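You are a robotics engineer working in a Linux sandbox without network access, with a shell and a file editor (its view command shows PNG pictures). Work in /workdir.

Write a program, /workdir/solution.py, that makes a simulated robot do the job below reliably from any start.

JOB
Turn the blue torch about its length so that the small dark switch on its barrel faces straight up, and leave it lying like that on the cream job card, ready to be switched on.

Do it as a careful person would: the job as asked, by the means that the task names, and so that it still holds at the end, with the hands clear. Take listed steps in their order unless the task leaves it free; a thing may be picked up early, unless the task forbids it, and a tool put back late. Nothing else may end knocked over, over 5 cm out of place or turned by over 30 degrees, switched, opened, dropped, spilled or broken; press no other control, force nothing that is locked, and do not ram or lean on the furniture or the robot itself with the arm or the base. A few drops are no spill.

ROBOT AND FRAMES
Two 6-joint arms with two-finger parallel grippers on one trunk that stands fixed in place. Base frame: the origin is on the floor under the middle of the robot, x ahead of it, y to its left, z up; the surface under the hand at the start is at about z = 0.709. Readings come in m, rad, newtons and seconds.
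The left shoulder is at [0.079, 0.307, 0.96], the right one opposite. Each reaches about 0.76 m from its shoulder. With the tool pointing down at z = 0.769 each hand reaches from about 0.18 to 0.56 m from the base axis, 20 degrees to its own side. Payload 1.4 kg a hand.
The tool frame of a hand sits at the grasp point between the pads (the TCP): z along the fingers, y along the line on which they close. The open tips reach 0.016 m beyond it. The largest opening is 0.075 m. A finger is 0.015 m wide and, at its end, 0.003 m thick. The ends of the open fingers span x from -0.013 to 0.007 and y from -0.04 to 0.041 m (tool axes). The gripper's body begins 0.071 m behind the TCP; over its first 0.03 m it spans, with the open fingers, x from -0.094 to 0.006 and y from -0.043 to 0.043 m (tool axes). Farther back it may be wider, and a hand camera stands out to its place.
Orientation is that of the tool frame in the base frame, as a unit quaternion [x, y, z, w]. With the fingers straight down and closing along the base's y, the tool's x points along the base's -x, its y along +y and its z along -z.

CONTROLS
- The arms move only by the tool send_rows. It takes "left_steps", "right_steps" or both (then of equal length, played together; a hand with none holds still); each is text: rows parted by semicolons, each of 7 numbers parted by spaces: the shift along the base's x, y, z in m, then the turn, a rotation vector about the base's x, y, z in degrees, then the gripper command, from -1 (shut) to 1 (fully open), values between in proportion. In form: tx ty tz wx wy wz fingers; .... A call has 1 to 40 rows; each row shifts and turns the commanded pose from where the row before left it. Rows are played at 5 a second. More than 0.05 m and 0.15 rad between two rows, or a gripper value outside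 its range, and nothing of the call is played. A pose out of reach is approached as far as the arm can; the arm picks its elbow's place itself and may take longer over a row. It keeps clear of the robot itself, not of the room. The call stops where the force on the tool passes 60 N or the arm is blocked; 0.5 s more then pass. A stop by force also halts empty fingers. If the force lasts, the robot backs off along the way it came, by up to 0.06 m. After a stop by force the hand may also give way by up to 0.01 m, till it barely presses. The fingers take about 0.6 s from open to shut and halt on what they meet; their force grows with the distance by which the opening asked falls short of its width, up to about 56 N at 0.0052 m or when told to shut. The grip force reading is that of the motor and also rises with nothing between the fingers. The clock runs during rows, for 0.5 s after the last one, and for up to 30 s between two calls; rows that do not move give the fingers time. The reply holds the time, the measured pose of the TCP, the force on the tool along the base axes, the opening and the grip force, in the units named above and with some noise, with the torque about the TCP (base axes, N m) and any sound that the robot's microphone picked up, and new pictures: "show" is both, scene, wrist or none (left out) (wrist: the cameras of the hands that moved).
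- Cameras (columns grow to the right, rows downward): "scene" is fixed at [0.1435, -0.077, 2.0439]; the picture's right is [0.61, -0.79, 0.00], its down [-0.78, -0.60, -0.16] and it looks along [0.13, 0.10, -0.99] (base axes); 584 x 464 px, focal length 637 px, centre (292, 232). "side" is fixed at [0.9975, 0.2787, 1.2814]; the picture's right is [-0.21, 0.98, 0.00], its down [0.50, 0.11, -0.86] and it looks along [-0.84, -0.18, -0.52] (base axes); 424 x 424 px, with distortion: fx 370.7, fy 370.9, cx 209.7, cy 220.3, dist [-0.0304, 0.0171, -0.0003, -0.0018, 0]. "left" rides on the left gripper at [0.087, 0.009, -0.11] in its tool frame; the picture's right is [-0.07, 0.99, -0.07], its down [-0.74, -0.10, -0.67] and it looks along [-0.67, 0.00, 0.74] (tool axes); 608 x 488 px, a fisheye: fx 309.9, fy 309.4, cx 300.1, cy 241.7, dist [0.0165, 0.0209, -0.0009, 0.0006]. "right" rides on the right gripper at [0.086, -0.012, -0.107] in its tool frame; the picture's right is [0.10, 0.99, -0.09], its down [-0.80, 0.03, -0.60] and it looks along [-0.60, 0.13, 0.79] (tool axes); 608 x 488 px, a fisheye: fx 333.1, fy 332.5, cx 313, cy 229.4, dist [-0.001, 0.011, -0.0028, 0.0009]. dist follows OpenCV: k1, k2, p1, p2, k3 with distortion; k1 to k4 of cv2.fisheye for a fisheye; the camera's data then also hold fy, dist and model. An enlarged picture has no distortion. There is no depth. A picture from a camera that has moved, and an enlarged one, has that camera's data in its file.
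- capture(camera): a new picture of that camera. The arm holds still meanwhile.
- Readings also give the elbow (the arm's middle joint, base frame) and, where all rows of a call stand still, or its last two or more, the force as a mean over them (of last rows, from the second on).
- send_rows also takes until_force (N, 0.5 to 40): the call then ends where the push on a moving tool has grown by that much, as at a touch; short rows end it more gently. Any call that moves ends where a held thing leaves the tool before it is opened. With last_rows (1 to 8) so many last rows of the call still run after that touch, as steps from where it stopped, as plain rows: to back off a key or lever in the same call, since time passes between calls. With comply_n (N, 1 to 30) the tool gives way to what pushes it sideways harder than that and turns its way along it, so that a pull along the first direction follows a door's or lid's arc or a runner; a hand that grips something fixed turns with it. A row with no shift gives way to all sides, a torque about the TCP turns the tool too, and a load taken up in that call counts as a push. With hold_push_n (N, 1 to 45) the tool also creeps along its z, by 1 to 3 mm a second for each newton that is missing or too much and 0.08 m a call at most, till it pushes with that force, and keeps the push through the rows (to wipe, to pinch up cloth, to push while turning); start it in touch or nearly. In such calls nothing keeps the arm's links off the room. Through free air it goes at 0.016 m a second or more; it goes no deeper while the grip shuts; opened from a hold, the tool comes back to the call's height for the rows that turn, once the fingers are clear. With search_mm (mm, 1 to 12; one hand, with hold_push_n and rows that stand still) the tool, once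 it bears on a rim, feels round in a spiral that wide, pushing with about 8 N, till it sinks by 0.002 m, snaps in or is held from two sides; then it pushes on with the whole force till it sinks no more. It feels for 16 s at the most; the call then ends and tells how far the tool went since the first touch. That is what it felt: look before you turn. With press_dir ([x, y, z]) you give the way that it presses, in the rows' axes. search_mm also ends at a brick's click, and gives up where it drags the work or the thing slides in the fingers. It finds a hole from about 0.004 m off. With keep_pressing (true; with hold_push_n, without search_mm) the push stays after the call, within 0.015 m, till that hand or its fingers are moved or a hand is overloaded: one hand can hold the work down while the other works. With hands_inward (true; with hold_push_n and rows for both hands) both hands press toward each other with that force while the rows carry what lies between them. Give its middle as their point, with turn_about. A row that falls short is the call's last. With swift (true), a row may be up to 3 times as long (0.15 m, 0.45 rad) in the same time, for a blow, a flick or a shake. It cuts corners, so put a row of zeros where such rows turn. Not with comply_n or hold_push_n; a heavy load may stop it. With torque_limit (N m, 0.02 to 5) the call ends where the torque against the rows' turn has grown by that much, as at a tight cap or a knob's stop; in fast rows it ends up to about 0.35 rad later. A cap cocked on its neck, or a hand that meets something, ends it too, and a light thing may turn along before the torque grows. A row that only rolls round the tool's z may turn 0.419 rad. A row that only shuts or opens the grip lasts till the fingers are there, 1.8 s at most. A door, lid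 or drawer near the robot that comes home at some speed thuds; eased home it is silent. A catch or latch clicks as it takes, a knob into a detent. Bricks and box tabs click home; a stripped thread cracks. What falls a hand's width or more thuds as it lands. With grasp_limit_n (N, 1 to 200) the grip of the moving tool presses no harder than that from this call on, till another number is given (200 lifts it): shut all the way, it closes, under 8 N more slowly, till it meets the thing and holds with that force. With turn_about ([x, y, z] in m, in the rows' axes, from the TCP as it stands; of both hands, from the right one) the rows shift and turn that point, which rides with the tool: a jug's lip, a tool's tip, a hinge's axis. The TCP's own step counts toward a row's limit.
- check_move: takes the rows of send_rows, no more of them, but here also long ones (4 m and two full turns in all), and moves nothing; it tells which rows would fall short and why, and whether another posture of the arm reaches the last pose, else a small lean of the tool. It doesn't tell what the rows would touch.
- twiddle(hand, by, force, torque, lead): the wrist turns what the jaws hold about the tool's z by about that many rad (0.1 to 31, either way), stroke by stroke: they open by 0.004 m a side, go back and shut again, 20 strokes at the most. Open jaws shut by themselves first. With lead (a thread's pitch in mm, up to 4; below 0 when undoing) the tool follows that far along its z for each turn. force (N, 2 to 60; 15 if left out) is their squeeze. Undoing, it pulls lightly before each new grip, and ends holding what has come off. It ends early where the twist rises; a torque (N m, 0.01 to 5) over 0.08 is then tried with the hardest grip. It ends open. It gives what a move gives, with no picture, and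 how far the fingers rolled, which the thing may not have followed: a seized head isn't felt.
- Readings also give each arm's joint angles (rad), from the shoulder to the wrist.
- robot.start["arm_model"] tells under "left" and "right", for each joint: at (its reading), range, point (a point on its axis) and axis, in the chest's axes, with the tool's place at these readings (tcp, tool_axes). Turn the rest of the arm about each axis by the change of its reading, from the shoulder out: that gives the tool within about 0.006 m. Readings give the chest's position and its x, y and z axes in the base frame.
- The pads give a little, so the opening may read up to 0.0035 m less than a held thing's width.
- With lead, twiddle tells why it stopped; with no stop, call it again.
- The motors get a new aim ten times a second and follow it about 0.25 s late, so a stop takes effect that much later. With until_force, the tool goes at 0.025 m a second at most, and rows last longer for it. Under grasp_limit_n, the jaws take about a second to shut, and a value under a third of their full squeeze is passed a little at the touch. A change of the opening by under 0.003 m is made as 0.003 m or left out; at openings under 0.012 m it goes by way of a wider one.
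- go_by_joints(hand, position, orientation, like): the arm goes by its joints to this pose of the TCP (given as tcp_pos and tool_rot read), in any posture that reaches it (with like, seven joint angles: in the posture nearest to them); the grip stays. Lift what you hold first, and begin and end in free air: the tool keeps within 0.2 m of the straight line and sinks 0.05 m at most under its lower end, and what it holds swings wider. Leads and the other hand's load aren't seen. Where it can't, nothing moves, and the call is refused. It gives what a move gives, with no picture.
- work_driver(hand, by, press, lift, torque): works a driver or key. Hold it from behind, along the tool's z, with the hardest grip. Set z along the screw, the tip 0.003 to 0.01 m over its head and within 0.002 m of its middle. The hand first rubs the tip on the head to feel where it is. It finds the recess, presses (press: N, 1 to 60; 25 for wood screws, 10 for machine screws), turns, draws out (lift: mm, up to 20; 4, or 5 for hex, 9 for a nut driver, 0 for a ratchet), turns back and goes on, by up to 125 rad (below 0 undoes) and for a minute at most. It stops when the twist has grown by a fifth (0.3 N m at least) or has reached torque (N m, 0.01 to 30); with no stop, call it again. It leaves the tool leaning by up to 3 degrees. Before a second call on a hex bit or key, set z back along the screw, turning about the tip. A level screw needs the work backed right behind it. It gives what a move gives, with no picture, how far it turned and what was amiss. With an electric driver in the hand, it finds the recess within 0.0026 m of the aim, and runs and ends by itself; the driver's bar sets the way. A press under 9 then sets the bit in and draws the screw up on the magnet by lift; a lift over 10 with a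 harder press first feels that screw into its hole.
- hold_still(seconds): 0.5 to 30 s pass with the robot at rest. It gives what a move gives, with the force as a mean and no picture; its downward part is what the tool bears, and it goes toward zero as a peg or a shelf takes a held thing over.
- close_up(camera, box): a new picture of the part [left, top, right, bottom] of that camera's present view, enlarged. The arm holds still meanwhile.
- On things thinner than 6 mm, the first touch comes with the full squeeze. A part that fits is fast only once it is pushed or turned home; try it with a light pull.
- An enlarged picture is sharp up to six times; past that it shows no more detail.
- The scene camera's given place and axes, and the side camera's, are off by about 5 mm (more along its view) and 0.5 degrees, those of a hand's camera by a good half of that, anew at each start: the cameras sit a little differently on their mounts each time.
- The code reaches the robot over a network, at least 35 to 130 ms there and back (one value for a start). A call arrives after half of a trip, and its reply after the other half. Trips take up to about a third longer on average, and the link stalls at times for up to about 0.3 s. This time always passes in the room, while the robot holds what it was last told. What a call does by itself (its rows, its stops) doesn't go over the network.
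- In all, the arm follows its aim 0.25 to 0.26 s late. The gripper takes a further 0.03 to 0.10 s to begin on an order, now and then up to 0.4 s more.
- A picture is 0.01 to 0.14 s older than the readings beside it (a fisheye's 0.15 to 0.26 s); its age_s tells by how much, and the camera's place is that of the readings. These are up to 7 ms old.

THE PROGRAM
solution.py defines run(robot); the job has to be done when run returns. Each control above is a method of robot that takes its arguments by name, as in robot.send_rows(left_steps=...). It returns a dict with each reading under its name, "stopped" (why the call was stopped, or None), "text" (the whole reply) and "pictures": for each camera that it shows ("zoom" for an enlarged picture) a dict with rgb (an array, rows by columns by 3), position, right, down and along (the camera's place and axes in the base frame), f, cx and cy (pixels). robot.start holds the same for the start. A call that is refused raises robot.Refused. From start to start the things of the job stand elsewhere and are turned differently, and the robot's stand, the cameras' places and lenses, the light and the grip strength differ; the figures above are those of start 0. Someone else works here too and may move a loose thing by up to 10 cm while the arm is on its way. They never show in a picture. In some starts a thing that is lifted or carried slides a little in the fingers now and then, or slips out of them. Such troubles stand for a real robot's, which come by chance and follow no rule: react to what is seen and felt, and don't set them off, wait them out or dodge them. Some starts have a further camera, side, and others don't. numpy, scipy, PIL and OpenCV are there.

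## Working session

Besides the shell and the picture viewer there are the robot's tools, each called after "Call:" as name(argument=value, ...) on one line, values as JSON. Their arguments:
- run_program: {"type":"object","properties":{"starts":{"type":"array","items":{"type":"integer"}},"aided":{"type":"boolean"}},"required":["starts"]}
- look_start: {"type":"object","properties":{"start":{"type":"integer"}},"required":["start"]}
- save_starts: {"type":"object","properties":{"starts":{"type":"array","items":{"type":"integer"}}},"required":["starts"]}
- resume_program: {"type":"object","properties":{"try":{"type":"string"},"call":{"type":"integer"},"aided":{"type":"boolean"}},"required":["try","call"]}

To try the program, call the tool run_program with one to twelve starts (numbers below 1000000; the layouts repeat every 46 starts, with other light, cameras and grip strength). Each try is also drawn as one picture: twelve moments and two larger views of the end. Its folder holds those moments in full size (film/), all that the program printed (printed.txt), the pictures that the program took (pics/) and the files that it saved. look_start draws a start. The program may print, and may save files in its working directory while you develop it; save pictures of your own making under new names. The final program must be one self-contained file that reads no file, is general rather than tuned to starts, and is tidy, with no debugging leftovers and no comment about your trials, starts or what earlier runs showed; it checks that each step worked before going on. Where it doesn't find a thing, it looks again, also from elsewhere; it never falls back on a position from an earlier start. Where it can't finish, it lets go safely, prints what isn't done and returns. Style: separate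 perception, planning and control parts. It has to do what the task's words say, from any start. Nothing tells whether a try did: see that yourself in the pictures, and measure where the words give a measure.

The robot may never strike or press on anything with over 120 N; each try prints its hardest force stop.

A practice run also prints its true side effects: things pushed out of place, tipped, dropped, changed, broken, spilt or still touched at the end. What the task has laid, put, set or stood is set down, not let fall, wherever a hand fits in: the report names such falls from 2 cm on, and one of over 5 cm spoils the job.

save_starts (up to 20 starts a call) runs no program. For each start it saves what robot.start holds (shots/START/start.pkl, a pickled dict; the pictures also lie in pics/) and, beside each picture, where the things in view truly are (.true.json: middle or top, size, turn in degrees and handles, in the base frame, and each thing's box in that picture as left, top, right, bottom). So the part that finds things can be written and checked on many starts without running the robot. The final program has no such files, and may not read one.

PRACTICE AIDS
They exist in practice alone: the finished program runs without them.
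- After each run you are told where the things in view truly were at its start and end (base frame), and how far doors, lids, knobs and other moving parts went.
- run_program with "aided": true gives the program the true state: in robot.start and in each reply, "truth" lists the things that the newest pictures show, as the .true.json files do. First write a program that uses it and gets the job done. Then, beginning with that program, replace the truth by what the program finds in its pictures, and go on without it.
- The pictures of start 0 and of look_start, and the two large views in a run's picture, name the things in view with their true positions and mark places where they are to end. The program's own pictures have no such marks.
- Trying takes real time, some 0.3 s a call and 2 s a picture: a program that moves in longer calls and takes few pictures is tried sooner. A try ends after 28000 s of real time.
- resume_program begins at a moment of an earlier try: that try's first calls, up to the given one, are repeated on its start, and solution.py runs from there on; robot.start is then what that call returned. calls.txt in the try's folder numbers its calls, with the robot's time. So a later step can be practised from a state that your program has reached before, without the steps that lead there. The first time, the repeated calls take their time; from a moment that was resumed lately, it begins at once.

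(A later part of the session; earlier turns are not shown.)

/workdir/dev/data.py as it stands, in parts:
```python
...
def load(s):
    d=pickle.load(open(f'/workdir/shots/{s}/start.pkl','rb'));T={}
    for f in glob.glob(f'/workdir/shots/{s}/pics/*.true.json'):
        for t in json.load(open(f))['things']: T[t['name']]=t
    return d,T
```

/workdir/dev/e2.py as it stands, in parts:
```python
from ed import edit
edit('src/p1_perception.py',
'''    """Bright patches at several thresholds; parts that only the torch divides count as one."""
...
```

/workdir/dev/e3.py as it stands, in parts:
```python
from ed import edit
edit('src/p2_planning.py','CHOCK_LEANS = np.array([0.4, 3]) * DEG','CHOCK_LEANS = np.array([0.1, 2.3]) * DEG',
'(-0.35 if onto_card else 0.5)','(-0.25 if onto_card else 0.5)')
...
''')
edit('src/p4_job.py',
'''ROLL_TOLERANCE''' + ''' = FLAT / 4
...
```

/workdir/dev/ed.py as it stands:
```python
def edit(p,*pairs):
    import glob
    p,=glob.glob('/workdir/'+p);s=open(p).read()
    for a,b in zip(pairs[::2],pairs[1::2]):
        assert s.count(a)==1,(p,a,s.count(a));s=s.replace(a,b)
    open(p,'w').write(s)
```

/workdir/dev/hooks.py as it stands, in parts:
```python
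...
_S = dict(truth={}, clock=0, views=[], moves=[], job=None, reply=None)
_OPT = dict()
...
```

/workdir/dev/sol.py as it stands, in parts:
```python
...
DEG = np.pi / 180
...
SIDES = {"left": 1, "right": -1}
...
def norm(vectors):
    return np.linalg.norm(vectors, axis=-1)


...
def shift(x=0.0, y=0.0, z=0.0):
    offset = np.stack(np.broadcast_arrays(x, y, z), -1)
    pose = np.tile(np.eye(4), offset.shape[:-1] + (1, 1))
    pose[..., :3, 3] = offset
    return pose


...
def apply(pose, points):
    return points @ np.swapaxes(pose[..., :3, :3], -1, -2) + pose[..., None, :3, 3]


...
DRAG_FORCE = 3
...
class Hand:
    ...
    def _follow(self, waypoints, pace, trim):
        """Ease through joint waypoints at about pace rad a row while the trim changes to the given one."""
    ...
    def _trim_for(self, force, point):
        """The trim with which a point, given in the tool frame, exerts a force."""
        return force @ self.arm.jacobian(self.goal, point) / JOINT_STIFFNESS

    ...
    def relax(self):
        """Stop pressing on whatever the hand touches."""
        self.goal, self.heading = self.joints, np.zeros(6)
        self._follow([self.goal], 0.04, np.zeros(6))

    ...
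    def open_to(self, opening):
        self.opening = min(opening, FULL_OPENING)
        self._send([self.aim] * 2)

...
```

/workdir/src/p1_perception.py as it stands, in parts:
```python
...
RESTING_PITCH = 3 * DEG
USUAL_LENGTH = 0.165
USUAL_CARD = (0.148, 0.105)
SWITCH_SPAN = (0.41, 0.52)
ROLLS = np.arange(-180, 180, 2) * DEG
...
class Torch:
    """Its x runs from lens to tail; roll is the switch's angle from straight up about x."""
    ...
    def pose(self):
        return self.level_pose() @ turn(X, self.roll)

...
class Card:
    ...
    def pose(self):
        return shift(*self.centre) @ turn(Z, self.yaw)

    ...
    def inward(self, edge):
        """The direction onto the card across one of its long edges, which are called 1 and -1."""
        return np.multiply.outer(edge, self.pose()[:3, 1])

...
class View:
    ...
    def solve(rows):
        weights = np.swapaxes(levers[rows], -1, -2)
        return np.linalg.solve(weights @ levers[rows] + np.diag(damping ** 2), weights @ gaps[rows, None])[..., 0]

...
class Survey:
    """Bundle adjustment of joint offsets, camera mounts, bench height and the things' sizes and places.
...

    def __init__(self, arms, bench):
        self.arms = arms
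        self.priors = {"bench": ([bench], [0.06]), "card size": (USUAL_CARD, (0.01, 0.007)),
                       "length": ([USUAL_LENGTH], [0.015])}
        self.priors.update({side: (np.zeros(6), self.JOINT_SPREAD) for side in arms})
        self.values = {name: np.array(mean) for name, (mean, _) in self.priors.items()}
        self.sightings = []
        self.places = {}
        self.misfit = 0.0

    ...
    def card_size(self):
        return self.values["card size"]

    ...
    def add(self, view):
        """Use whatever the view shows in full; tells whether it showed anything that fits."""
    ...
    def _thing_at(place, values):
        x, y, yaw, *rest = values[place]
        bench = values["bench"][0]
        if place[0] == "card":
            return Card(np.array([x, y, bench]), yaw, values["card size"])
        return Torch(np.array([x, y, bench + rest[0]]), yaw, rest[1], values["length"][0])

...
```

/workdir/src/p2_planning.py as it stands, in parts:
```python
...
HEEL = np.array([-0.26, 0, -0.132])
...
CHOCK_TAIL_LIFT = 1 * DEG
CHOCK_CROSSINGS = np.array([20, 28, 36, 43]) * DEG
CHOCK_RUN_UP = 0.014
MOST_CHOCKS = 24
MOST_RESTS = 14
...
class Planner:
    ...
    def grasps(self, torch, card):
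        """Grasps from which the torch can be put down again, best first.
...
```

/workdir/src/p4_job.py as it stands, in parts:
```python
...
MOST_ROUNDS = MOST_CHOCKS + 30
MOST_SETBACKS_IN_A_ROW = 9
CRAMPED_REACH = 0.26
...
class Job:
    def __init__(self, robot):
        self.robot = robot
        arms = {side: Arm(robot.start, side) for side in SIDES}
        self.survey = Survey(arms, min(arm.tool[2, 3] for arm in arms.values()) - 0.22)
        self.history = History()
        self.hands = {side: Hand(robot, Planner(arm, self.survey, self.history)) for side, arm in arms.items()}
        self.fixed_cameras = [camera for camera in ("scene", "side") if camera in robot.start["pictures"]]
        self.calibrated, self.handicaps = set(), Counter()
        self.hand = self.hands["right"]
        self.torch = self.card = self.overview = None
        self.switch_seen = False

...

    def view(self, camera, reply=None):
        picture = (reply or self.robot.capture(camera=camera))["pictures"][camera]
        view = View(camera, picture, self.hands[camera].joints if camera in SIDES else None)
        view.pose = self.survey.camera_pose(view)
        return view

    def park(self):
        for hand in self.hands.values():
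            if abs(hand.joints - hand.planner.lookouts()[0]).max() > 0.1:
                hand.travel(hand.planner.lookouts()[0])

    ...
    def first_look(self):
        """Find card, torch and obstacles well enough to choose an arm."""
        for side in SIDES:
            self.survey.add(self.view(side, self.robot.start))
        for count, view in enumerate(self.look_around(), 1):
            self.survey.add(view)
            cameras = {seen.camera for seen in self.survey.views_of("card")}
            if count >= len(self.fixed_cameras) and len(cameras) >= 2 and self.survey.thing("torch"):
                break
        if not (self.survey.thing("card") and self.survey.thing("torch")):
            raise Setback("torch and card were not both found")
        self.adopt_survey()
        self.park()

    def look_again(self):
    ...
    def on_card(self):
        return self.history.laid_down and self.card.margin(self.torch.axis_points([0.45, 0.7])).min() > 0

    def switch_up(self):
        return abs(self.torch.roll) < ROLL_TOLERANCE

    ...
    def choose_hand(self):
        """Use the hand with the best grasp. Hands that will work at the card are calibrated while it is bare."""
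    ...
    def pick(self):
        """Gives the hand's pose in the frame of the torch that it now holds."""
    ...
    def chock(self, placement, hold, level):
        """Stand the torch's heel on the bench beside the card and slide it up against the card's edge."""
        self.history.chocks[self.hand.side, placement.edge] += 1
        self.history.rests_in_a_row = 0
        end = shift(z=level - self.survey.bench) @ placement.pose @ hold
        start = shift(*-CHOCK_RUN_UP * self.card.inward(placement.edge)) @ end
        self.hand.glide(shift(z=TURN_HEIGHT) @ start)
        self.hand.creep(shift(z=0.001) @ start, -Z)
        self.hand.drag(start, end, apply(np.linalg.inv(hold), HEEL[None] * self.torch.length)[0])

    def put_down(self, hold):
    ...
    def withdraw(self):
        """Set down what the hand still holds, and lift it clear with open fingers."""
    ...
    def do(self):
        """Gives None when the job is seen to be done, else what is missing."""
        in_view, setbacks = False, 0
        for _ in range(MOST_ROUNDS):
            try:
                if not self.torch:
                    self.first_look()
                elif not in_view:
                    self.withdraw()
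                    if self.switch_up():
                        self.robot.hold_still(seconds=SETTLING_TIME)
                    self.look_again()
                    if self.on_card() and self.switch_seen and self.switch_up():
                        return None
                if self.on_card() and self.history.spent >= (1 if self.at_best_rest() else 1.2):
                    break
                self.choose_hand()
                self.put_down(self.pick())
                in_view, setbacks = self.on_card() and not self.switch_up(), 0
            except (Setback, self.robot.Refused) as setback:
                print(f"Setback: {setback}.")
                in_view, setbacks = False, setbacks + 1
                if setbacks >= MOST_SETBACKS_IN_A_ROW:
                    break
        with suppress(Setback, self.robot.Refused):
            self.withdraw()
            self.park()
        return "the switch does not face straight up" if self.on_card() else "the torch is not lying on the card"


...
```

```bash
cd /workdir/dev && python - <<'E'
from ed import edit
edit('src/p1_perception.py',
'USUAL_CARD = (0.148, 0.105)','USUAL_CARD = np.array([0.148, 0.105])',
'''        self.arms = arms
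        self.priors = {"bench": ([bench], [0.06]), "card size": (USUAL_CARD, (0.01, 0.007)),
                       "length": ([USUAL_LENGTH], [0.015])}
        self.priors.update({side: (np.zeros(6), self.JOINT_SPREAD) for side in arms})
''','''        self.arms = arms
        self.start_over()

    def start_over(self):
        bench = min(arm.tool[2, 3] for arm in self.arms.values()) - USUAL_HAND_HEIGHT
        self.priors = {"bench": ([bench], [0.06]), "card scale": ([1], [0.07]), "length": ([USUAL_LENGTH], [0.015])}
        self.priors.update({side: (np.zeros(6), self.JOINT_SPREAD) for side in self.arms})
''','def __init__(self, arms, bench):','def __init__(self, arms):',
'return self.values["card size"]','return self.values["card scale"] * USUAL_CARD',
'yaw, values["card size"])','yaw, values["card scale"] * USUAL_CARD)',
'USUAL_LENGTH = 0.165\n','USUAL_LENGTH = 0.165\nUSUAL_HAND_HEIGHT = 0.22\n')
edit('src/p4_job.py',
'Survey(arms, min(arm.tool[2, 3] for arm in arms.values()) - 0.22)','Survey(arms)',
'''        for side in SIDES:
            self.survey.add(self.view(side, self.robot.start))
''','''        self.survey.start_over()
        self.calibrated.clear()
''',
'''    def view(self, camera, reply=None):
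        picture = (reply or self.robot.capture(camera=camera))["pictures"][camera]
''','''    def view(self, camera):
        picture = self.robot.capture(camera=camera)["pictures"][camera]
''',
'''                if setbacks >= MOST_SETBACKS_IN_A_ROW:
                    break
''','''                if setbacks >= MOST_SETBACKS_IN_A_ROW:
                    break
                if not self.history.laid_down and (not self.calibrated or setbacks % 5 == 0):
                    self.torch = None
''',
'''                if not self.torch:
                    self.first_look()
''','''                if not self.torch:
                    self.withdraw()
                    self.first_look()
''','MOST_SETBACKS_IN_A_ROW = 9','MOST_SETBACKS_IN_A_ROW = 12')
edit('src/p2_planning.py','CHOCK_RUN_UP = 0.014\n','CHOCK_RUN_UP = 0.012\nCHOCK_PUSH = 0.003\n')
edit('src/p4_job.py','''        end = shift(z=level - self.survey.bench) @ placement.pose @ hold
        start = shift(*-CHOCK_RUN_UP * self.card.inward(placement.edge)) @ end
''','''        at_edge = shift(z=level - self.survey.bench) @ placement.pose @ hold
        start, end = shift(*np.outer(self.card.inward(placement.edge), [-CHOCK_RUN_UP, CHOCK_PUSH])) @ at_edge
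''')
E
cat > tune_body.py <<'E'

def _tilt(): return _S['truth']['torch']['tilt']
def _cp(): return np.array(_S['truth']['job card']['centre']) @ _R['way'] * 1e3
_R = {}
def _state(s, tag):
    lag = apply(s.pose - _R['at'], _R['p'][None])[0]; t = Torch.at(s.pose @ np.linalg.inv(_R['hold']), 1)
    _R.update({k + tag: v for k, v in dict(t=_R['sg'] * (18 - _tilt()), d=lag @ _R['way'] * 1e3, z=lag[2] * 1e3, r=_R['sg'] * t.roll / DEG, up=3 - t.pitch / DEG, c=_cp() - _R['cp'], w=s.width * 1e3).items()})
_chock = Job.chock
def _ch(s, placement, hold, level):
    _R.update(hold=hold, edge=placement.edge, sg=np.sign(Torch.at(placement.pose, 1).roll), side=s.hand.side, hp=np.arcsin(hold[0, 2]) / DEG, m0=len(_S['moves']), way=s.card.inward(placement.edge),
              at=shift(z=level - s.survey.bench) @ placement.pose @ hold, p=apply(np.linalg.inv(hold), HEEL[None] * s.torch.length)[0], flat=abs(hold[2, 1]) < .15)
    _R['cp'] = _cp(); _chock(s, placement, hold, level); _state(s.hand, '1')
Job.chock = _ch
_unclasp = Job.unclasp
def _un(s):
    if 't1' not in _R or 't2' in _R: return _unclasp(s)
    h = s.hand
    if _R['unload']: h._follow([h.goal], .04, h.trim + h._trim_for(DRAG_FORCE * .7 * Z, _R['p']))
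    h.relax(); _state(h, '2'); w = h.width
    if _R['cage']: h.open_to(w + _R['cage'] * 1e-3); h.open_to(h.opening)
    _state(h, '3'); h.open_to(w + 0.022); _state(h, '4')
Job.unclasp = _un
MOST_CARD_DRIFT = np.array([.06, .7]); MOST_RESTS = 1000
def _params(rng):
    return dict(cross=rng.choice([32, 43]), lean=rng.choice([1., 2.]), lift=rng.choice([.6, 1.5]), force=3., over=rng.choice([0, 4]), cage=rng.choice([0, .7, 1.5]), unload=rng.choice([0, 1]))
def _run(robot, N=32):
    global MOST_CHOCKS, CHOCK_CROSSINGS, CHOCK_PUSH, CHOCK_TAIL_LIFT, DRAG_FORCE
    MOST_CHOCKS = 1000; _OPT.update(keep=20, real=1800)
    job = Job(robot); job.first_look(); rng = np.random.default_rng(int(job.survey.bench * 1e6)); out = []; ok = True
    for k in range(2 * N):
        if len(out) >= N: break
        P = _params(rng); _R.clear(); _R.update(P)
        CHOCK_CROSSINGS, job.history.chock_lean, CHOCK_TAIL_LIFT, DRAG_FORCE, CHOCK_PUSH = np.array([P['cross']]) * DEG, P['lean'] * DEG, P['lift'] * DEG, P['force'], P['over'] * 1e-3
        try:
            if not ok: job.withdraw(); job.look_again()
            ok = False; up = job.on_card() and job.switch_up()
            if up:
                job.choose_grasp = lambda: next(g for g in job.hand.planner.grasps(job.torch, job.card) if g.lean == 0)
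                try: job.pick()
                finally: del job.choose_grasp
                job.torch = replace(job.torch, roll=0); hold = np.linalg.solve(job.torch.pose(), job.hand.pose)
            else: job.choose_hand(); hold = job.pick()
            job.put_down(hold); ok = True
            if 't4' in _R:
                ts = [_tilt()]
                if abs(ts[0] - 18) < 12: robot.hold_still(seconds=30); ts.append(_tilt())
                _R.update(P, ts=[_R['sg'] * (18 - t) for t in ts], good=abs(ts[-1] - 18) < 9)
                out.append(dict(_R)); _pk.dump(out, open('tune.pkl', 'wb'))
        except (Setback, robot.Refused, StopIteration) as e: print('Trying again', e)
    _pk.dump(out, open('tune.pkl', 'wb')); job.withdraw(); job.park()
E
cat > t_tune.py <<'E'
import sys,pickle,glob,numpy as np
R=[]
for a in sys.argv[1].split(','):
    for f in sorted(glob.glob(f'/workdir/runs/{a}*/tune.pkl')):
        for r in pickle.load(open(f,'rb')): r['start']=int(f.split('/')[-2].split('start')[1]);r['out']=0 if r['good'] else np.sign(r['ts'][-1]);R.append(r)
if __name__=='__main__':
    F=[r for r in R if r['flat']]
    for k in sys.argv[2].split(';'):
        V=[eval(k,dict(r,np=np)) for r in F]
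        def f(v):
            o=np.array([r['out'] for r,x in zip(F,V) if x==v]);return f"{v}: {(o==-1).sum()}/{(o==0).sum()}/{(o==1).sum()} ({(o==0).mean()*100:.0f}%)"
        print(k,' | '.join(f(v) for v in sorted(set(V))))
    if len(sys.argv)>3:
        for r in F:
            if eval(sys.argv[3],dict(r)):
                g=lambda k,p=1:k+','.join(f"{r[k+t]:.{p}f}" for t in '1234')
                print(r['start'],r['side'][0]+str(r['edge']),f"x{r['cross']} l{r['lean']:.0f} o{r['over']} g{r['cage']} u{r['unload']} up{r['up2']:.1f}",g('d'),g('c',0),g('t',0),'>',int(r['ts'][-1]),'OK' if r['good'] else '')
E
cat hooks.py tune_body.py > x_tune.py; ./build.sh x_tune; python -c "
import sys;sys.path.insert(0,'/workdir');import solution"; grep -n "Survey(" *.py | cut -c1-100
```

```text
sol.py:1237:        self.survey = Survey(arms)
sol_old.py:1200:        self.survey = Survey(arms, min(arm.tool[2, 3] for arm in arms.values()) - 0.
t_near.py:8:    arms={h:Arm(d,h) for h in SIDES};sv=Survey(arms,c['centre'][2]);L=t['size'][0]/1.012
t_plan.py:7:    arms={h:Arm(d,h) for h in SIDES};sv=Survey(arms,c['centre'][2]);L=t['size'][0]/1.012
t_room.py:5:arms={h:Arm(st,h) for h in SIDES};sv=Survey(arms,0.6)
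```

Call:
run_program(starts=[33,60,21,68,72,34], aided=true)

```text
start 33: the program ran to its end; ended at 1700 s after 1312 calls; force stops 0; side effects: torch is still touched; picture: runs/031_start33/film.png
truly, at the start (base frame, m): torch middle [0.594, 0.103, 0.768], turned -134.0 degrees; job card middle [0.634, -0.066, 0.714], turned -161.0 degrees; dark green tray middle [0.526, 0.183, 0.73], turned -136.0 degrees; shaft blank middle [0.548, 0.132, 0.723], turned -46.0 degrees; red parts bin middle [0.474, 0.402, 0.74], turned -149.0 degrees; steel shaft stand middle [0.422, 0.5, 0.733], turned -96.0 degrees
truly, at the end (base frame, m): torch middle [0.589, -0.032, 0.744], turned 147.0 degrees; job card middle [0.624, -0.063, 0.714], turned -172.0 degrees; shaft blank middle [0.539, 0.14, 0.723], turned -49.0 degrees; dark green tray middle [0.52, 0.192, 0.73], turned -139.0 degrees; steel shaft stand middle [0.422, 0.5, 0.733], turned -96.0 degrees; red parts bin middle [0.474, 0.402, 0.74], turned -149.0 degrees; yellow gauge case lid middle [0.853, 0.226, 0.745], turned to -0.0 degrees (shut 0.0, open 110.0); driving dog middle [0.907, -0.217, 0.72], turned -89.0 degrees; yellow gauge case middle [0.853, 0.227, 0.728], turned 177.0 degrees; shaft blank middle [0.929, -0.039, 0.882], turned -137.0 degrees; shaft blank middle [0.928, -0.02, 0.888], turned -140.0 degrees; comparator lever middle [0.497, 0.638, 0.826], turned to -0.0 degrees (shut 0.0, open 50.0); shaft blank middle [0.94, 0.054, 0.882], turned 130.0 degrees; shaft blank middle [0.955, -0.042, 0.882], turned 34.0 degrees; shaft blank middle [0.956, 0.011, 0.894], turned -134.0 degrees; shaft blank middle [0.965, -0.025, 0.892], turned 43.0 degrees
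truly, parts that move: comparator plunger slides from 0 (shut) to 12 (open) mm: -0 at the start, -0 to -0 on the way, -0 at the end; green comparator button slides from 0 (shut) to 3 (open) mm: -0 at the start, -0 to -0 on the way, -0 at the end; comparator lever turns from 0 (shut) to 50 (open) degrees: -0 at the start, -0 to -0 on the way, -0 at the end; dog thumb screw turns from 0 (shut) to 810 (open) degrees: 0 at the start, 0 to 0 on the way, 0 at the end; yellow gauge case lid turns from 0 (shut) to 110 (open) degrees: -0 at the start, -0 to -0 on the way, -0 at the end; dog screw stem slides from 0 (shut) to 3 (open) mm: -0 at the start, -0 to -0 on the way, -0 at the end

start 60: the program ran to its end; ended at 1724 s after 1330 calls; force stops 0; side effects: torch is still touched; picture: runs/031_start60/film.png
truly, at the start (base frame, m): torch middle [0.727, 0.108, 0.813], turned 178.0 degrees; job card middle [0.583, -0.094, 0.787], turned 67.0 degrees
truly, at the end (base frame, m): torch middle [0.602, -0.11, 0.841], turned 33.0 degrees; job card middle [0.566, -0.092, 0.788], turned 75.0 degrees; driving dog middle [0.789, -0.329, 0.794], turned -138.0 degrees; dog screw stem middle [0.811, -0.31, 0.794], slid to 0.0 (shut -0.001, open 0.003); dog thumb screw middle [0.82, -0.302, 0.794], turned to 0.0 degrees (shut 0.0, open 810.0); shaft blank middle [0.76, 0.188, 0.796], turned -95.0 degrees; shaft blank middle [0.924, -0.239, 0.978], turned 171.0 degrees; shaft blank middle [0.926, -0.277, 0.971], turned -16.0 degrees; dark green tray middle [0.786, 0.243, 0.804], turned 175.0 degrees; shaft blank middle [0.926, -0.311, 0.971], turned -16.0 degrees; shaft blank middle [0.762, -0.523, 0.792], turned 179.0 degrees
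truly, parts that move: feed handwheel turns from -720 (shut) to 720 (open) degrees: 0 at the start, 0 to 0 on the way, 0 at the end; dog thumb screw turns from 0 (shut) to 810 (open) degrees: 0 at the start, 0 to 0 on the way, 0 at the end; dog screw stem slides from -1 (shut) to 3 (open) mm: 0 at the start, 0 to 0 on the way, 0 at the end

start 21: the program ran to its end; ended at 1669 s after 1276 calls; force stops 0; side effects: none; picture: runs/031_start21/film.png
truly, at the start (base frame, m): torch middle [0.333, 0.095, 0.801], turned -174.0 degrees; job card middle [0.314, -0.073, 0.778], turned 143.0 degrees; shaft blank middle [0.361, 0.173, 0.786], turned -85.0 degrees; dark green tray middle [0.377, 0.231, 0.793], turned -175.0 degrees; shaft blank middle [0.589, -0.257, 0.976], turned 6.0 degrees; shaft blank middle [0.595, -0.245, 0.972], turned 8.0 degrees; shaft blank middle [0.61, -0.207, 0.975], turned -169.0 degrees; shaft blank middle [0.609, -0.255, 0.967], turned 4.0 degrees; shaft blank middle [0.622, -0.242, 0.964], turned -2.0 degrees; shaft blank middle [0.63, -0.264, 0.967], turned 3.0 degrees; driving dog middle [0.478, -0.363, 0.784], turned 153.0 degrees; shaft blank middle [0.639, -0.281, 0.968], turned -4.0 degrees; shaft blank middle [0.664, -0.242, 0.962], turned -2.0 degrees; dog thumb screw middle [0.514, -0.381, 0.784], turned to 0.0 degrees (shut 0.0, open 810.0); shaft blank middle [0.651, -0.286, 0.961], turned -5.0 degrees; shaft blank middle [0.669, -0.278, 0.961], turned -5.0 degrees
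truly, at the end (base frame, m): torch middle [0.326, -0.054, 0.801], turned 9.0 degrees; job card middle [0.308, -0.076, 0.778], turned 142.0 degrees; shaft blank middle [0.361, 0.173, 0.786], turned -85.0 degrees; dark green tray middle [0.377, 0.231, 0.793], turned -175.0 degrees; red parts bin middle [0.472, 0.441, 0.806], turned -173.0 degrees; steel shaft stand middle [0.416, 0.551, 0.798], turned 146.0 degrees; driving dog middle [0.478, -0.363, 0.784], turned 153.0 degrees; dog thumb screw middle [0.514, -0.381, 0.784], turned to 0.0 degrees (shut 0.0, open 810.0); shaft blank middle [0.679, -0.269, 0.968], turned -8.0 degrees; yellow gauge case lid middle [0.718, 0.095, 0.812], turned to -0.0 degrees (shut 0.0, open 110.0); yellow gauge case middle [0.718, 0.095, 0.793], turned -139.0 degrees; shaft blank middle [0.677, -0.296, 0.961], turned -3.0 degrees
truly, parts that move: dog thumb screw turns from 0 (shut) to 810 (open) degrees: 0 at the start, 0 to 0 on the way, 0 at the end; feed handwheel turns from -720 (shut) to 720 (open) degrees: 0 at the start, 0 to 0 on the way, 0 at the end; dog screw stem slides from -1 (shut) to 3 (open) mm: -0 at the start, -0 to -0 on the way, -0 at the end; yellow gauge case lid turns from 0 (shut) to 110 (open) degrees: -0 at the start, -0 to -0 on the way, -0 at the end

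start 68: the program ran to its end; ended at 1645 s after 1247 calls; force stops 0; side effects: none; picture: runs/031_start68/film.png
truly, at the start (base frame, m): torch middle [0.589, 0.081, 0.735], turned -175.0 degrees; job card middle [0.571, -0.085, 0.709], turned -22.0 degrees; shaft blank middle [0.577, 0.112, 0.717], turned -85.0 degrees; dark green tray middle [0.591, 0.165, 0.724], turned -175.0 degrees; driving dog middle [0.631, -0.312, 0.714], turned -158.0 degrees; dog thumb screw middle [0.665, -0.298, 0.714], turned to 0.0 degrees (shut 0.0, open 810.0); shaft blank middle [0.636, -0.463, 0.713], turned -176.0 degrees
truly, at the end (base frame, m): torch middle [0.555, -0.08, 0.731], turned 166.0 degrees; job card middle [0.565, -0.082, 0.709], turned -45.0 degrees; shaft blank middle [0.577, 0.112, 0.717], turned -85.0 degrees; dark green tray middle [0.591, 0.165, 0.724], turned -175.0 degrees; driving dog middle [0.631, -0.312, 0.714], turned -158.0 degrees; dog thumb screw middle [0.665, -0.298, 0.714], turned to 0.0 degrees (shut 0.0, open 810.0); yellow gauge case lid middle [0.906, 0.062, 0.739], turned to -0.0 degrees (shut 0.0, open 110.0); yellow gauge case middle [0.906, 0.063, 0.722], turned 147.0 degrees; ground shaft middle [0.879, -0.288, 0.837], turned -180.0 degrees; blue crate middle [0.909, -0.247, 0.815], turned -180.0 degrees; shaft blank middle [0.636, -0.463, 0.713], turned -176.0 degrees; yellow hole plate middle [0.906, -0.253, 0.792], turned -180.0 degrees; ground shaft middle [0.903, -0.265, 0.837], turned -180.0 degrees; ground shaft middle [0.879, -0.311, 0.837], turned -180.0 degrees; ground shaft middle [0.903, -0.288, 0.837], turned -180.0 degrees; ground shaft middle [0.879, -0.334, 0.837], turned -180.0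 degrees
truly, parts that move: dog thumb screw turns from 0 (shut) to 810 (open) degrees: 0 at the start, 0 to 0 on the way, 0 at the end; feed handwheel turns from -720 (shut) to 720 (open) degrees: 0 at the start, 0 to 0 on the way, 0 at the end; dog screw stem slides from 0 (shut) to 3 (open) mm: 0 at the start, 0 to 0 on the way, 0 at the end; yellow gauge case lid turns from 0 (shut) to 110 (open) degrees: -0 at the start, -0 to -0 on the way, -0 at the end

start 72: the program ran to its end; ended at 1690 s after 1223 calls; force stops 0; side effects: none; picture: runs/031_start72/film.png
truly, at the start (base frame, m): torch middle [0.412, 0.084, 0.789], turned 179.0 degrees; job card middle [0.492, -0.067, 0.767], turned 122.0 degrees; shaft blank middle [0.413, 0.114, 0.776], turned 85.0 degrees; dark green tray middle [0.434, 0.156, 0.783], turned 179.0 degrees; shaft blank middle [0.603, -0.291, 0.943], turned 177.0 degrees; shaft blank middle [0.616, -0.277, 0.95], turned 175.0 degrees; driving dog middle [0.464, -0.391, 0.773], turned -153.0 degrees; shaft blank middle [0.62, -0.313, 0.943], turned -12.0 degrees; dog thumb screw middle [0.499, -0.373, 0.773], turned to 0.0 degrees (shut 0.0, open 810.0); shaft blank middle [0.628, -0.323, 0.95], turned -8.0 degrees; shaft blank middle [0.632, -0.319, 0.958], turned -4.0 degrees; shaft blank middle [0.64, -0.308, 0.955], turned -2.0 degrees; shaft blank middle [0.661, -0.275, 0.957], turned -179.0 degrees; shaft blank middle [0.622, -0.346, 0.943], turned -12.0 degrees; shaft blank middle [0.681, -0.23, 0.943], turned 85.0 degrees; shaft blank middle [0.652, -0.32, 0.95], turned -6.0 degrees
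truly, at the end (base frame, m): torch middle [0.51, -0.083, 0.788], turned 169.0 degrees; job card middle [0.526, -0.062, 0.767], turned 126.0 degrees; shaft blank middle [0.413, 0.115, 0.776], turned 85.0 degrees; yellow gauge case lid middle [0.741, -0.044, 0.799], turned to -0.0 degrees (shut 0.0, open 110.0); dark green tray middle [0.434, 0.157, 0.783], turned 179.0 degrees; yellow gauge case middle [0.741, -0.044, 0.781], turned 125.0 degrees; shaft blank middle [0.681, -0.23, 0.943], turned 85.0 degrees; shaft blank middle [0.616, -0.277, 0.95], turned 175.0 degrees; shaft blank middle [0.603, -0.291, 0.943], turned 177.0 degrees; shaft blank middle [0.661, -0.275, 0.957], turned -179.0 degrees; shaft blank middle [0.62, -0.313, 0.943], turned -12.0 degrees; shaft blank middle [0.718, -0.243, 0.943], turned 87.0 degrees; dog thumb screw middle [0.499, -0.373, 0.773], turned to 0.0 degrees (shut 0.0, open 810.0); shaft blank middle [0.714, -0.25, 0.949], turned 86.0 degrees; shaft blank middle [0.64, -0.308, 0.955], turned -2.0 degrees; dog screw stem middle [0.489, -0.378, 0.773], slid to -0.0 (shut -0.001, open 0.003)
truly, parts that move: dog thumb screw turns from 0 (shut) to 810 (open) degrees: 0 at the start, 0 to 0 on the way, 0 at the end; yellow gauge case lid turns from 0 (shut) to 110 (open) degrees: -0 at the start, -0 to -0 on the way, -0 at the end; dog screw stem slides from -1 (shut) to 3 (open) mm: -0 at the start, -0 to -0 on the way, -0 at the end

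start 34: the program ran to its end; ended at 1684 s after 1207 calls; force stops 0; side effects: torch is still touched; picture: runs/031_start34/film.png
truly, at the start (base frame, m): torch middle [0.36, 0.033, 0.761], turned 174.0 degrees; job card middle [0.328, -0.12, 0.711], turned -99.0 degrees; shaft blank middle [0.365, 0.081, 0.719], turned -96.0 degrees; dark green tray middle [0.389, 0.129, 0.725], turned 174.0 degrees; dog thumb screw middle [0.39, -0.363, 0.717], turned to 0.0 degrees (shut 0.0, open 810.0); driving dog middle [0.357, -0.377, 0.717], turned -157.0 degrees; shaft blank middle [0.621, -0.341, 0.881], turned -28.0 degrees; shaft blank middle [0.611, -0.363, 0.875], turned -24.0 degrees; red parts bin middle [0.518, 0.295, 0.736], turned 177.0 degrees; ground shaft middle [0.637, -0.378, 0.837], turned 168.0 degrees; ground shaft middle [0.632, -0.401, 0.837], turned 168.0 degrees; ground shaft middle [0.628, -0.423, 0.837], turned 168.0 degrees; yellow hole plate middle [0.671, -0.351, 0.793], turned 168.0 degrees; shaft blank middle [0.366, -0.528, 0.715], turned 178.0 degrees; ground shaft middle [0.665, -0.361, 0.837], turned 168.0 degrees; ground shaft middle [0.623, -0.445, 0.837], turned 168.0 degrees
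truly, at the end (base frame, m): torch middle [0.341, -0.126, 0.756], turned -65.0 degrees; job card middle [0.33, -0.123, 0.711], turned -92.0 degrees; shaft blank middle [0.365, 0.081, 0.719], turned -96.0 degrees; dog thumb screw middle [0.39, -0.363, 0.717], turned to 0.0 degrees (shut 0.0, open 810.0); driving dog middle [0.357, -0.377, 0.717], turned -157.0 degrees; dark green tray middle [0.389, 0.129, 0.725], turned 174.0 degrees; yellow gauge case lid middle [0.644, -0.039, 0.739], turned to -0.0 degrees (shut 0.0, open 110.0); yellow gauge case middle [0.644, -0.038, 0.723], turned 164.0 degrees; steel shaft stand middle [0.466, 0.409, 0.731], turned -137.0 degrees; shaft blank middle [0.621, -0.341, 0.881], turned -28.0 degrees; shaft blank middle [0.611, -0.363, 0.875], turned -24.0 degrees; shaft blank middle [0.366, -0.528, 0.715], turned 178.0 degrees; red parts bin middle [0.518, 0.295, 0.736], turned 177.0 degrees; ground shaft middle [0.637, -0.378, 0.837], turned 168.0 degrees; blue crate middle [0.675, -0.345, 0.816], turned 168.0 degrees; ground shaft middle [0.632, -0.401, 0.837], turned 168.0 degrees
truly, parts that move: dog thumb screw turns from 0 (shut) to 810 (open) degrees: 0 at the start, 0 to 0 on the way, 0 at the end; yellow gauge case lid turns from 0 (shut) to 110 (open) degrees: -0 at the start, -0 to -0 on the way, -0 at the end; dog screw stem slides from 0 (shut) to 3 (open) mm: -0 at the start, -0 to -0 on the way, -0 at the end
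```

```bash
cd /workdir/dev; grep -l "real time guard" ../runs/031*/printed.txt; python t_tune.py 031 "start;cross;lean;lift;over;cage;unload;int(t2);int(np.clip(round(c1),0,5));float(np.clip(round((d2-d1)),-2,2));float(np.clip(round((d4-d2)*2)/2,-1,1));float(np.clip(round(up2*2)/2,0,2));int(round(c4-c2))>1;float(np.clip(round((z4-z2)*2)/2,-1,1.5));float(np.clip(round((z2-z1)*2)/2,-1,1.5));(int(over),float(cage))"; grep -h "Trying again" ../runs/031*/printed.txt | cut -c1-70 | sort | uniq -c
```

```text
../runs/031_start21/printed.txt
../runs/031_start34/printed.txt
../runs/031_start60/printed.txt
../runs/031_start68/printed.txt
../runs/031_start72/printed.txt
start 21: 1/0/19 (0%) | 33: 1/0/9 (0%) | 34: 3/2/15 (10%) | 60: 2/3/12 (18%) | 68: 2/2/11 (13%) | 72: 5/2/10 (12%)
cross 32: 4/4/36 (9%) | 43: 10/5/40 (9%)
lean 1.0: 7/6/32 (13%) | 2.0: 7/3/44 (6%)
lift 0.6: 7/4/34 (9%) | 1.5: 7/5/42 (9%)
over 0: 7/3/37 (6%) | 4: 7/6/39 (12%)
cage 0.0: 4/3/30 (8%) | 0.7: 5/3/23 (10%) | 1.5: 5/3/23 (10%)
unload 0: 6/3/35 (7%) | 1: 8/6/41 (11%)
int(t2) -3: 2/0/0 (0%) | -2: 5/0/0 (0%) | -1: 5/0/0 (0%) | 0: 2/4/4 (40%) | 1: 0/3/32 (9%) | 2: 0/2/26 (7%) | 3: 0/0/8 (0%) | 4: 0/0/4 (0%) | 5: 0/0/1 (0%) | 6: 0/0/1 (0%)
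int(np.clip(round(c1),0,5)) 0: 2/2/12 (12%) | 1: 1/0/4 (0%) | 2: 2/1/8 (9%) | 3: 0/2/6 (25%) | 4: 1/0/9 (0%) | 5: 8/4/37 (8%)
float(np.clip(round((d2-d1)),-2,2)) -2.0: 2/0/9 (0%) | -1.0: 4/0/16 (0%) | 0.0: 1/5/27 (15%) | 1.0: 3/2/10 (13%) | 2.0: 4/2/14 (10%)
float(np.clip(round((d4-d2)*2)/2,-1,1)) -1.0: 3/0/9 (0%) | -0.5: 1/1/12 (7%) | 0.0: 5/7/22 (21%) | 0.5: 5/0/15 (0%) | 1.0: 0/1/18 (5%)
float(np.clip(round(up2*2)/2,0,2)) 0.0: 2/0/4 (0%) | 0.5: 3/3/21 (11%) | 1.0: 3/2/21 (8%) | 1.5: 3/3/23 (10%) | 2.0: 3/1/7 (9%)
int(round(c4-c2))>1 False: 5/9/54 (13%) | True: 9/0/22 (0%)
float(np.clip(round((z4-z2)*2)/2,-1,1.5)) -1.0: 1/0/6 (0%) | -0.5: 1/1/8 (10%) | 0.0: 11/6/40 (11%) | 0.5: 1/2/9 (17%) | 1.0: 0/0/3 (0%) | 1.5: 0/0/10 (0%)
float(np.clip(round((z2-z1)*2)/2,-1,1.5)) -1.0: 0/0/1 (0%) | -0.5: 0/0/5 (0%) | 0.0: 6/6/36 (12%) | 0.5: 7/2/29 (5%) | 1.0: 1/1/4 (17%) | 1.5: 0/0/1 (0%)
(int(over),float(cage)) (0, 0.0): 3/0/15 (0%) | (0, 0.7): 2/2/10 (14%) | (0, 1.5): 2/1/12 (7%) | (4, 0.0): 1/3/15 (16%) | (4, 0.7): 3/1/13 (6%) | (4, 1.5): 3/2/11 (12%)
      1 Trying again the fingers did not get down round the torch
     40 Trying again the right arm can't follow its path
      1 Trying again the right arm stopped: it touched something
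      1 Trying again the right arm stopped: stopped in row 1 (right hand): the
      1 Trying again the right arm stopped: stopped in row 2 (right hand): the
      1 Trying again the right arm stopped: stopped in row 3 (right hand): the
      1 Trying again the right arm stopped: stopped in row 5 (right hand): the
      1 Trying again the right arm stopped: stopped in row 6 (right hand): the
      2 Trying again the torch is not under the fingers
```

```bash
cd /workdir/dev && cat > t_heel.py <<'E'
import sys,pickle,glob,re,numpy as np
D=np.pi/180
def heel(m,st=0.26):
    t,c=m['torch'],m['card'];L=t['size'][0]/1.012;a=t['yaw']*D
    h=np.array(t['centre'][:2])+st*L*np.array([np.cos(a),np.sin(a)])-c['centre'][:2]
    b=c['yaw']*D;return (c['size'][1]/2-abs(h@[-np.sin(b),np.cos(b)]))*1e3
def attempts(f):
    M=pickle.load(open(f,'rb'))['moves']
    for i,m in enumerate(M[:-6]):
        if 'drag' in m['by'] and 'drag' not in M[i+1]['by']:
            j=i
            while 'drag' in M[j]['by']: j-=1
            if 'creep' not in M[j]['by']: continue
            o=next((k for k in range(i,min(i+9,len(M))) if 'withdraw' in M[k]['by']),None)
            r=next((k for k in range(i,i+3) if 'relax' in M[k]['by']),None)
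            if o and r: yield M,j,i,r,o
if __name__=='__main__':
  for run in sys.argv[1:]:
    for f in sorted(glob.glob(f'/workdir/runs/{run}*/log.pkl')):
        out=[]
        for M,j,i,r,o in attempts(f):
            push=np.linalg.norm(np.subtract(M[i]['card']['centre'],M[j]['card']['centre']))*1e3
            out.append(f"{heel(M[r]):+.1f}p{push:.0f}{'*' if abs(M[o]['torch']['tilt']-18)<8 else ''}")
        print(f.split('/')[-2],*out)
E
python t_heel.py 031 030 029 028 024_start26
```

```text
031_start21 -3.8p5 -2.1p4 -3.7p5 -4.2p9 -2.9p9 -4.2p6 -3.7p0 -4.2p4 -4.2p1 -2.1p6 -4.6p0 -3.2p0 -3.6p4 -4.0p6 -2.4p6 -3.4p8 -5.4p9 -4.7p1 -3.1p7 -3.5p6 -4.3p4
031_start33 -3.6p0 -4.7p0 -3.8p0 -3.7p2 -4.9p6 -3.8p2 -4.4p3 -4.1p0 -7.0p12 -7.6p13 -9.2p8 -5.2p1 -3.5p0 -7.9p5 -8.0p0
031_start34 -4.6p4 -2.4p1 -3.7p4 -3.7p7* -5.0p4 -4.7p2 -4.4p7 -4.8p2 -4.6p5 -4.2p5 -3.4p7 -4.6p4 -3.8p1 -5.3p2 -3.1p3 -2.8p4 -5.5p7 -11.9p8 -4.6p5* -2.9p5
031_start60 -5.3p1 -6.6p0 -6.8p2 -2.6p2 -10.5p8 -5.0p3* -6.0p4 -4.2p0 -7.9p2 -10.2p0 -4.9p0 -4.0p2 -10.5p3 -4.7p3 -4.8p0* -10.2p8 -7.1p6 -5.0p4 -9.9p0 -4.3p3*
031_start68 -3.4p8 -4.4p6 -4.4p7 -5.3p6 -3.8p7 -3.6p0* -3.4p7 -4.4p2 -4.4p7 -2.8p8 -6.7p7 -3.2p7 -3.8p3 -3.7p2* -3.4p6 -3.5p7
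031_start72 +4.9p2 -3.9p8 -0.5p6 +4.2p1 -7.8p5 -4.0p4 -1.6p8 +1.4p6 -3.1p7* -3.6p6 -4.1p9* -5.3p5 -5.4p7 -0.5p9 +1.9p8 -5.2p4 -4.6p5
030_start33 -4.2p0 -5.3p2 -3.7p8 -4.7p9 -4.2p5 -4.5p6 -4.8p1 -4.6p1 -3.3p0 -3.5p0 -5.0p2
030_start46 -4.0p3
030_start59 -5.3p0
030_start60 -5.0p1 -6.9p0 -6.7p0 -5.9p0 -7.8p0 -4.9p0 -7.2p0 -9.8p4
030_start68 -3.9p2 -3.5p2 -3.1p1
030_start69
030_start72
030_start76
030_start79 -2.5p10 -9.1p7 -6.7p0 -4.9p2 -3.0p5
030_start81
029_start24 -5.7p4 -3.6p1
029_start25 -2.2p3
029_start27
029_start29
029_start30
029_start32
029_start33 -4.5p1 -5.7p0 -5.0p1 -3.7p2
029_start34 -4.4p3 -4.0p2 -5.1p1
028_start0 -4.4p3
028_start21 -3.9p2 -3.4p2 -4.1p0 -4.3p6 -4.6p1
028_start25 -3.1p1 -3.4p4
028_start28
028_start30 -4.9p11
028_start31 -4.7p5
028_start33 -5.7p0 -14.9p1
028_start35 -7.9p1 -2.0p2 -3.8p4 -0.7p1 -1.4p0Traceback (most recent call last):
  File "/workdir/dev/t_heel.py", line 22, in <module>
    push=np.linalg.norm(np.subtract(M[i]['card']['centre'],M[j]['card']['centre']))*1e3
                                    ~~~~^^^^^^^^
KeyError: 'card'
```

```bash
cd /workdir/dev && python t_tune.py 031 "start==0" "start in (21,34) and cage>0 or good" | cut -c1-140; python - <<'E'
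import sys;sys.argv=['','031']
from t_tune import *
for c in (0,.7,1.5): print(c,np.round([r['w3']-r['w2'] for r in R if r['cage']==c][:14],1))
print([(r['start'],int(r['ts'][0]),int(r['ts'][-1])) for r in R if len(r['ts'])>1])
E
```

```text
start==0 False: 14/9/76 (9%)
21 r-1 x32 l2 o4 g1.5 u1 up1.7 d3.4,5.3,5.7,4.6 c4,5,8,8 t2,2,15,15 > 15 
21 r1 x32 l1 o4 g1.5 u1 up0.3 d5.3,5.2,5.1,5.1 c8,8,8,9 t1,1,5,18 > 18 
21 r-1 x43 l2 o4 g1.5 u0 up0.7 d4.3,5.7,6.9,7.5 c6,9,7,7 t2,2,18,18 > 18 
21 r1 x32 l2 o0 g1.5 u1 up0.3 d1.2,0.7,1.2,1.2 c6,6,4,4 t2,2,18,18 > 18 
21 r-1 x43 l1 o4 g0.7 u1 up0.6 d2.8,5.6,6.3,5.8 c4,6,8,8 t2,1,14,14 > 14 
21 r-1 x43 l2 o0 g1.5 u0 up1.6 d2.2,1.2,0.7,0.8 c6,6,8,8 t3,4,15,15 > 15 
21 r-1 x32 l2 o0 g1.5 u1 up0.6 d0.1,1.1,1.4,1.4 c6,6,4,4 t0,0,18,18 > 18 
21 r-1 x43 l1 o4 g0.7 u0 up0.3 d4.9,4.5,5.1,3.5 c8,8,9,9 t1,1,15,14 > 14 
21 r-1 x43 l1 o4 g1.5 u0 up0.6 d3.5,3.4,2.3,2.3 c8,8,10,10 t-2,-2,-18,-18 > -18 
21 r1 x32 l2 o0 g0.7 u0 up0.8 d-0.2,-1.6,-1.9,-2.0 c1,1,-2,-2 t2,2,18,18 > 18 
21 r1 x32 l2 o4 g1.5 u1 up1.0 d4.7,3.8,3.7,3.7 c7,7,5,5 t2,1,18,18 > 18 
21 r1 x32 l1 o0 g0.7 u1 up1.2 d3.2,3.1,3.5,3.5 c6,6,4,4 t1,1,18,18 > 18 
34 r1 x32 l2 o0 g1.5 u1 up2.4 d0.2,1.7,2.1,2.6 c4,7,6,6 t2,1,18,18 > 18 
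34 r-1 x43 l2 o4 g0.0 u1 up0.5 d4.4,4.0,4.0,3.7 c7,7,7,7 t-0,-0,-0,-0 > 0 OK
34 r1 x32 l2 o0 g1.5 u0 up1.4 d-0.5,-1.6,-2.3,-2.2 c3,3,-1,-1 t3,3,18,18 > 18 
34 r-1 x32 l1 o0 g1.5 u1 up1.2 d1.8,-0.2,0.1,0.2 c2,2,-2,-2 t-0,1,18,18 > 18 
34 r-1 x43 l2 o4 g0.7 u0 up0.2 d4.3,3.2,3.2,3.9 c5,5,8,8 t-2,-2,-18,-18 > -18 
34 r1 x32 l1 o4 g1.5 u1 up1.9 d3.2,5.6,5.9,6.0 c5,8,6,6 t1,1,18,18 > 18 
34 r-1 x32 l2 o0 g1.5 u1 up0.4 d3.1,4.6,3.7,4.9 c2,4,8,8 t-3,-3,-18,-18 > -18 
34 r1 x43 l2 o4 g0.7 u1 up1.7 d3.7,5.7,5.8,5.8 c7,10,12,12 t-1,-1,-18,-18 > -18 
34 r-1 x43 l1 o4 g1.5 u0 up1.3 d5.1,6.4,8.3,8.7 c5,6,6,6 t1,1,2,2 > 2 OK
60 r-1 x43 l1 o4 g0.0 u1 up1.8 d2.3,6.2,6.2,5.7 c3,7,7,8 t2,2,2,4 > 4 OK
60 r-1 x32 l1 o0 g0.7 u1 up1.6 d0.7,0.9,0.9,0.7 c0,1,1,1 t1,1,3,3 > 3 OK
60 r-1 x43 l1 o4 g0.0 u1 up1.6 d2.9,2.9,2.9,3.0 c3,4,4,4 t0,0,0,0 > 0 OK
68 r-1 x32 l1 o0 g0.7 u1 up1.2 d-1.8,-0.9,-1.3,-1.1 c0,1,1,1 t-0,-0,1,2 > 2 OK
68 r-1 x43 l1 o0 g1.5 u0 up0.5 d-1.2,-1.5,-1.5,-1.5 c2,2,2,2 t1,1,1,1 > 1 OK
72 r1 x32 l2 o4 g1.5 u0 up0.5 d4.1,3.8,3.8,3.8 c7,7,7,7 t2,2,3,3 > 3 OK
72 r1 x32 l2 o4 g0.7 u1 up0.9 d5.3,11.1,11.2,11.2 c9,13,13,13 t2,0,1,1 > 1 OK
0 [0. 0. 0. 0. 0. 0. 0. 0. 0. 0. 0. 0. 0. 0.]
0.7 [1.8 1.7 1.6 1.7 0.8 1.6 1.6 1.  0.4 1.4 1.6 1.8 1.4 1.8]
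1.5 [3.1 3.  3.  2.  3.  3.  3.  1.7 2.8 3.  3.2 3.  3.2 3. ]
[(34, 0, 0), (34, 2, 2), (60, 4, 4), (60, 3, 3), (60, 0, 0), (68, 2, 2), (68, 1, 1), (72, 3, 3), (72, 1, 1)]
```

```bash
cd /workdir/dev && python - <<'E'
from t_heel import *
np.set_printoptions(precision=1,suppress=True,linewidth=200)
for s in (21,34):
  n=0
  for M,j,i,r,o in attempts(f'/workdir/runs/031_start{s}/log.pkl'):
    if o-r<4: continue
    n+=1
    if n>7: break
    a=M[r]['torch']['yaw']*D;lat=np.array([-np.sin(a),np.cos(a)]);lat*=np.sign(lat@(M[i]['pose']-M[j]['pose'])[:2,3])
    print(s,' | '.join(f"T{np.subtract(M[k]['torch']['centre'],M[r]['torch']['centre'])[:2]@lat*1e3:+.0f} y{M[k]['torch']['yaw']-M[r]['torch']['yaw']:+.0f} t{M[k]['torch']['tilt']} z{M[k]['torch']['centre'][2]*1e3:.0f} C{np.subtract(M[k]['card']['centre'],M[r]['card']['centre'])[:2]@lat*1e3:+.0f},{M[k]['card']['centre'][2]*1e3:.0f},{M[k]['card'].get('tilt')} H{(M[k]['pose']-M[r]['pose'])[:2,3]@lat*1e3:+.1f} w{M[k]['width']*1e3:.1f}" for k in range(r,o)))
print(M[r]['card'])
E
```

```text
21 T+0 y+0 t20 z803 C+0,778,0 H+0.0 w29.2 | T+0 y-1 t33 z801 C+2,778,0 H+0.1 w32.3 | T+0 y-1 t33 z801 C+2,778,0 H+0.1 w32.3 | T+0 y-1 t33 z801 C+2,778,0 H-0.4 w51.4
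21 T+0 y+0 t17 z802 C+0,778,0 H+0.0 w29.3 | T+1 y+0 t13 z802 C+0,778,0 H-0.0 w32.3 | T+1 y+0 t13 z802 C+0,778,0 H-0.0 w32.3 | T+6 y+0 t0 z801 C+2,778,0 H-0.0 w51.4
21 T+0 y+0 t20 z802 C+0,778,0 H+0.0 w29.2 | T+1 y+1 t36 z801 C-2,778,0 H+1.1 w32.2 | T+1 y+1 t36 z801 C-2,778,0 H+1.1 w32.2 | T+1 y+1 t36 z801 C-2,778,0 H+1.6 w51.2
21 T+0 y+0 t16 z802 C+0,778,0 H+0.0 w29.2 | T+1 y-1 t0 z801 C-2,778,0 H+0.3 w31.2 | T+1 y-1 t0 z801 C-2,778,0 H+0.3 w31.2 | T+1 y-1 t0 z801 C-2,778,0 H+0.3 w51.2
21 T+0 y+0 t19 z802 C+0,778,0 H+0.0 w29.2 | T+1 y-1 t32 z801 C+2,778,0 H+0.8 w31.0 | T+1 y-1 t32 z801 C+2,778,0 H+0.3 w31.0 | T+1 y-1 t32 z801 C+2,778,0 H-0.0 w50.9
21 T+0 y+0 t14 z802 C+0,778,0 H+0.0 w29.3 | T+0 y+1 t3 z801 C+1,778,0 H-0.1 w32.3 | T+0 y+1 t3 z801 C+1,778,0 H-0.1 w32.3 | T+0 y+1 t3 z801 C+1,778,0 H-0.2 w51.4
21 T+0 y+0 t18 z803 C+0,778,0 H+0.0 w29.3 | T+0 y-1 t0 z801 C-2,778,0 H+0.3 w32.3 | T+0 y-1 t0 z801 C-2,778,0 H+0.3 w32.3 | T+0 y-1 t0 z801 C-2,778,0 H+0.2 w51.4
34 T+0 y+0 t17 z736 C+0,711,0 H+0.0 w28.4 | T+2 y+0 t0 z734 C-1,711,0 H+0.2 w31.6 | T+2 y+0 t0 z734 C-1,711,0 H+0.2 w31.6 | T+2 y+0 t0 z734 C-1,711,0 H+0.1 w50.5
34 T+0 y+0 t15 z736 C+0,711,0 H+0.0 w28.6 | T-1 y+0 t0 z734 C-6,711,0 H-0.0 w31.6 | T-1 y+0 t0 z734 C-6,711,0 H-0.0 w31.6 | T-1 y+0 t0 z734 C-6,711,0 H-0.0 w50.5
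34 T+0 y+0 t19 z735 C+0,711,0 H+0.0 w28.4 | T+1 y+1 t36 z734 C-4,711,0 H+0.3 w31.6 | T+1 y+1 t36 z734 C-4,711,0 H+0.3 w31.6 | T+1 y+1 t36 z734 C-4,711,0 H+0.4 w50.5
34 T+0 y+0 t16 z735 C+0,711,0 H+0.0 w28.6 | T-1 y+0 t0 z734 C+4,711,0 H-0.1 w30.0 | T-1 y+0 t0 z734 C+4,711,0 H+0.0 w30.0 | T-1 y+0 t0 z734 C+4,711,0 H+0.5 w51.0
34 T+0 y+0 t17 z737 C+0,711,0 H+0.0 w28.6 | T+1 y-1 t0 z734 C-3,711,0 H+0.5 w31.6 | T+1 y-1 t0 z734 C-3,711,0 H+0.5 w31.6 | T+1 y-1 t0 z734 C-3,711,0 H+0.6 w50.5
34 T+0 y+0 t15 z735 C+0,711,0 H+0.0 w28.6 | T-0 y+1 t0 z734 C+5,711,0 H-0.3 w31.6 | T-0 y+1 t0 z734 C+5,711,0 H-0.3 w31.6 | T-0 y+1 t0 z734 C+5,711,0 H+0.8 w50.8
34 T+0 y+0 t19 z736 C+0,711,0 H+0.0 w28.6 | T-1 y-1 t36 z733 C+2,711,0 H-0.1 w30.0 | T-1 y-1 t36 z733 C+2,711,0 H+0.0 w30.2 | T-1 y-1 t36 z733 C+2,711,0 H+0.0 w50.2
{'name': 'job card', 'centre': [0.317, -0.125, 0.711], 'size': [0.141, 0.1, 0.0], 'yaw': -92.0, 'tilt': 0, 'foot_top_z': [0.711, 0.712]}
```

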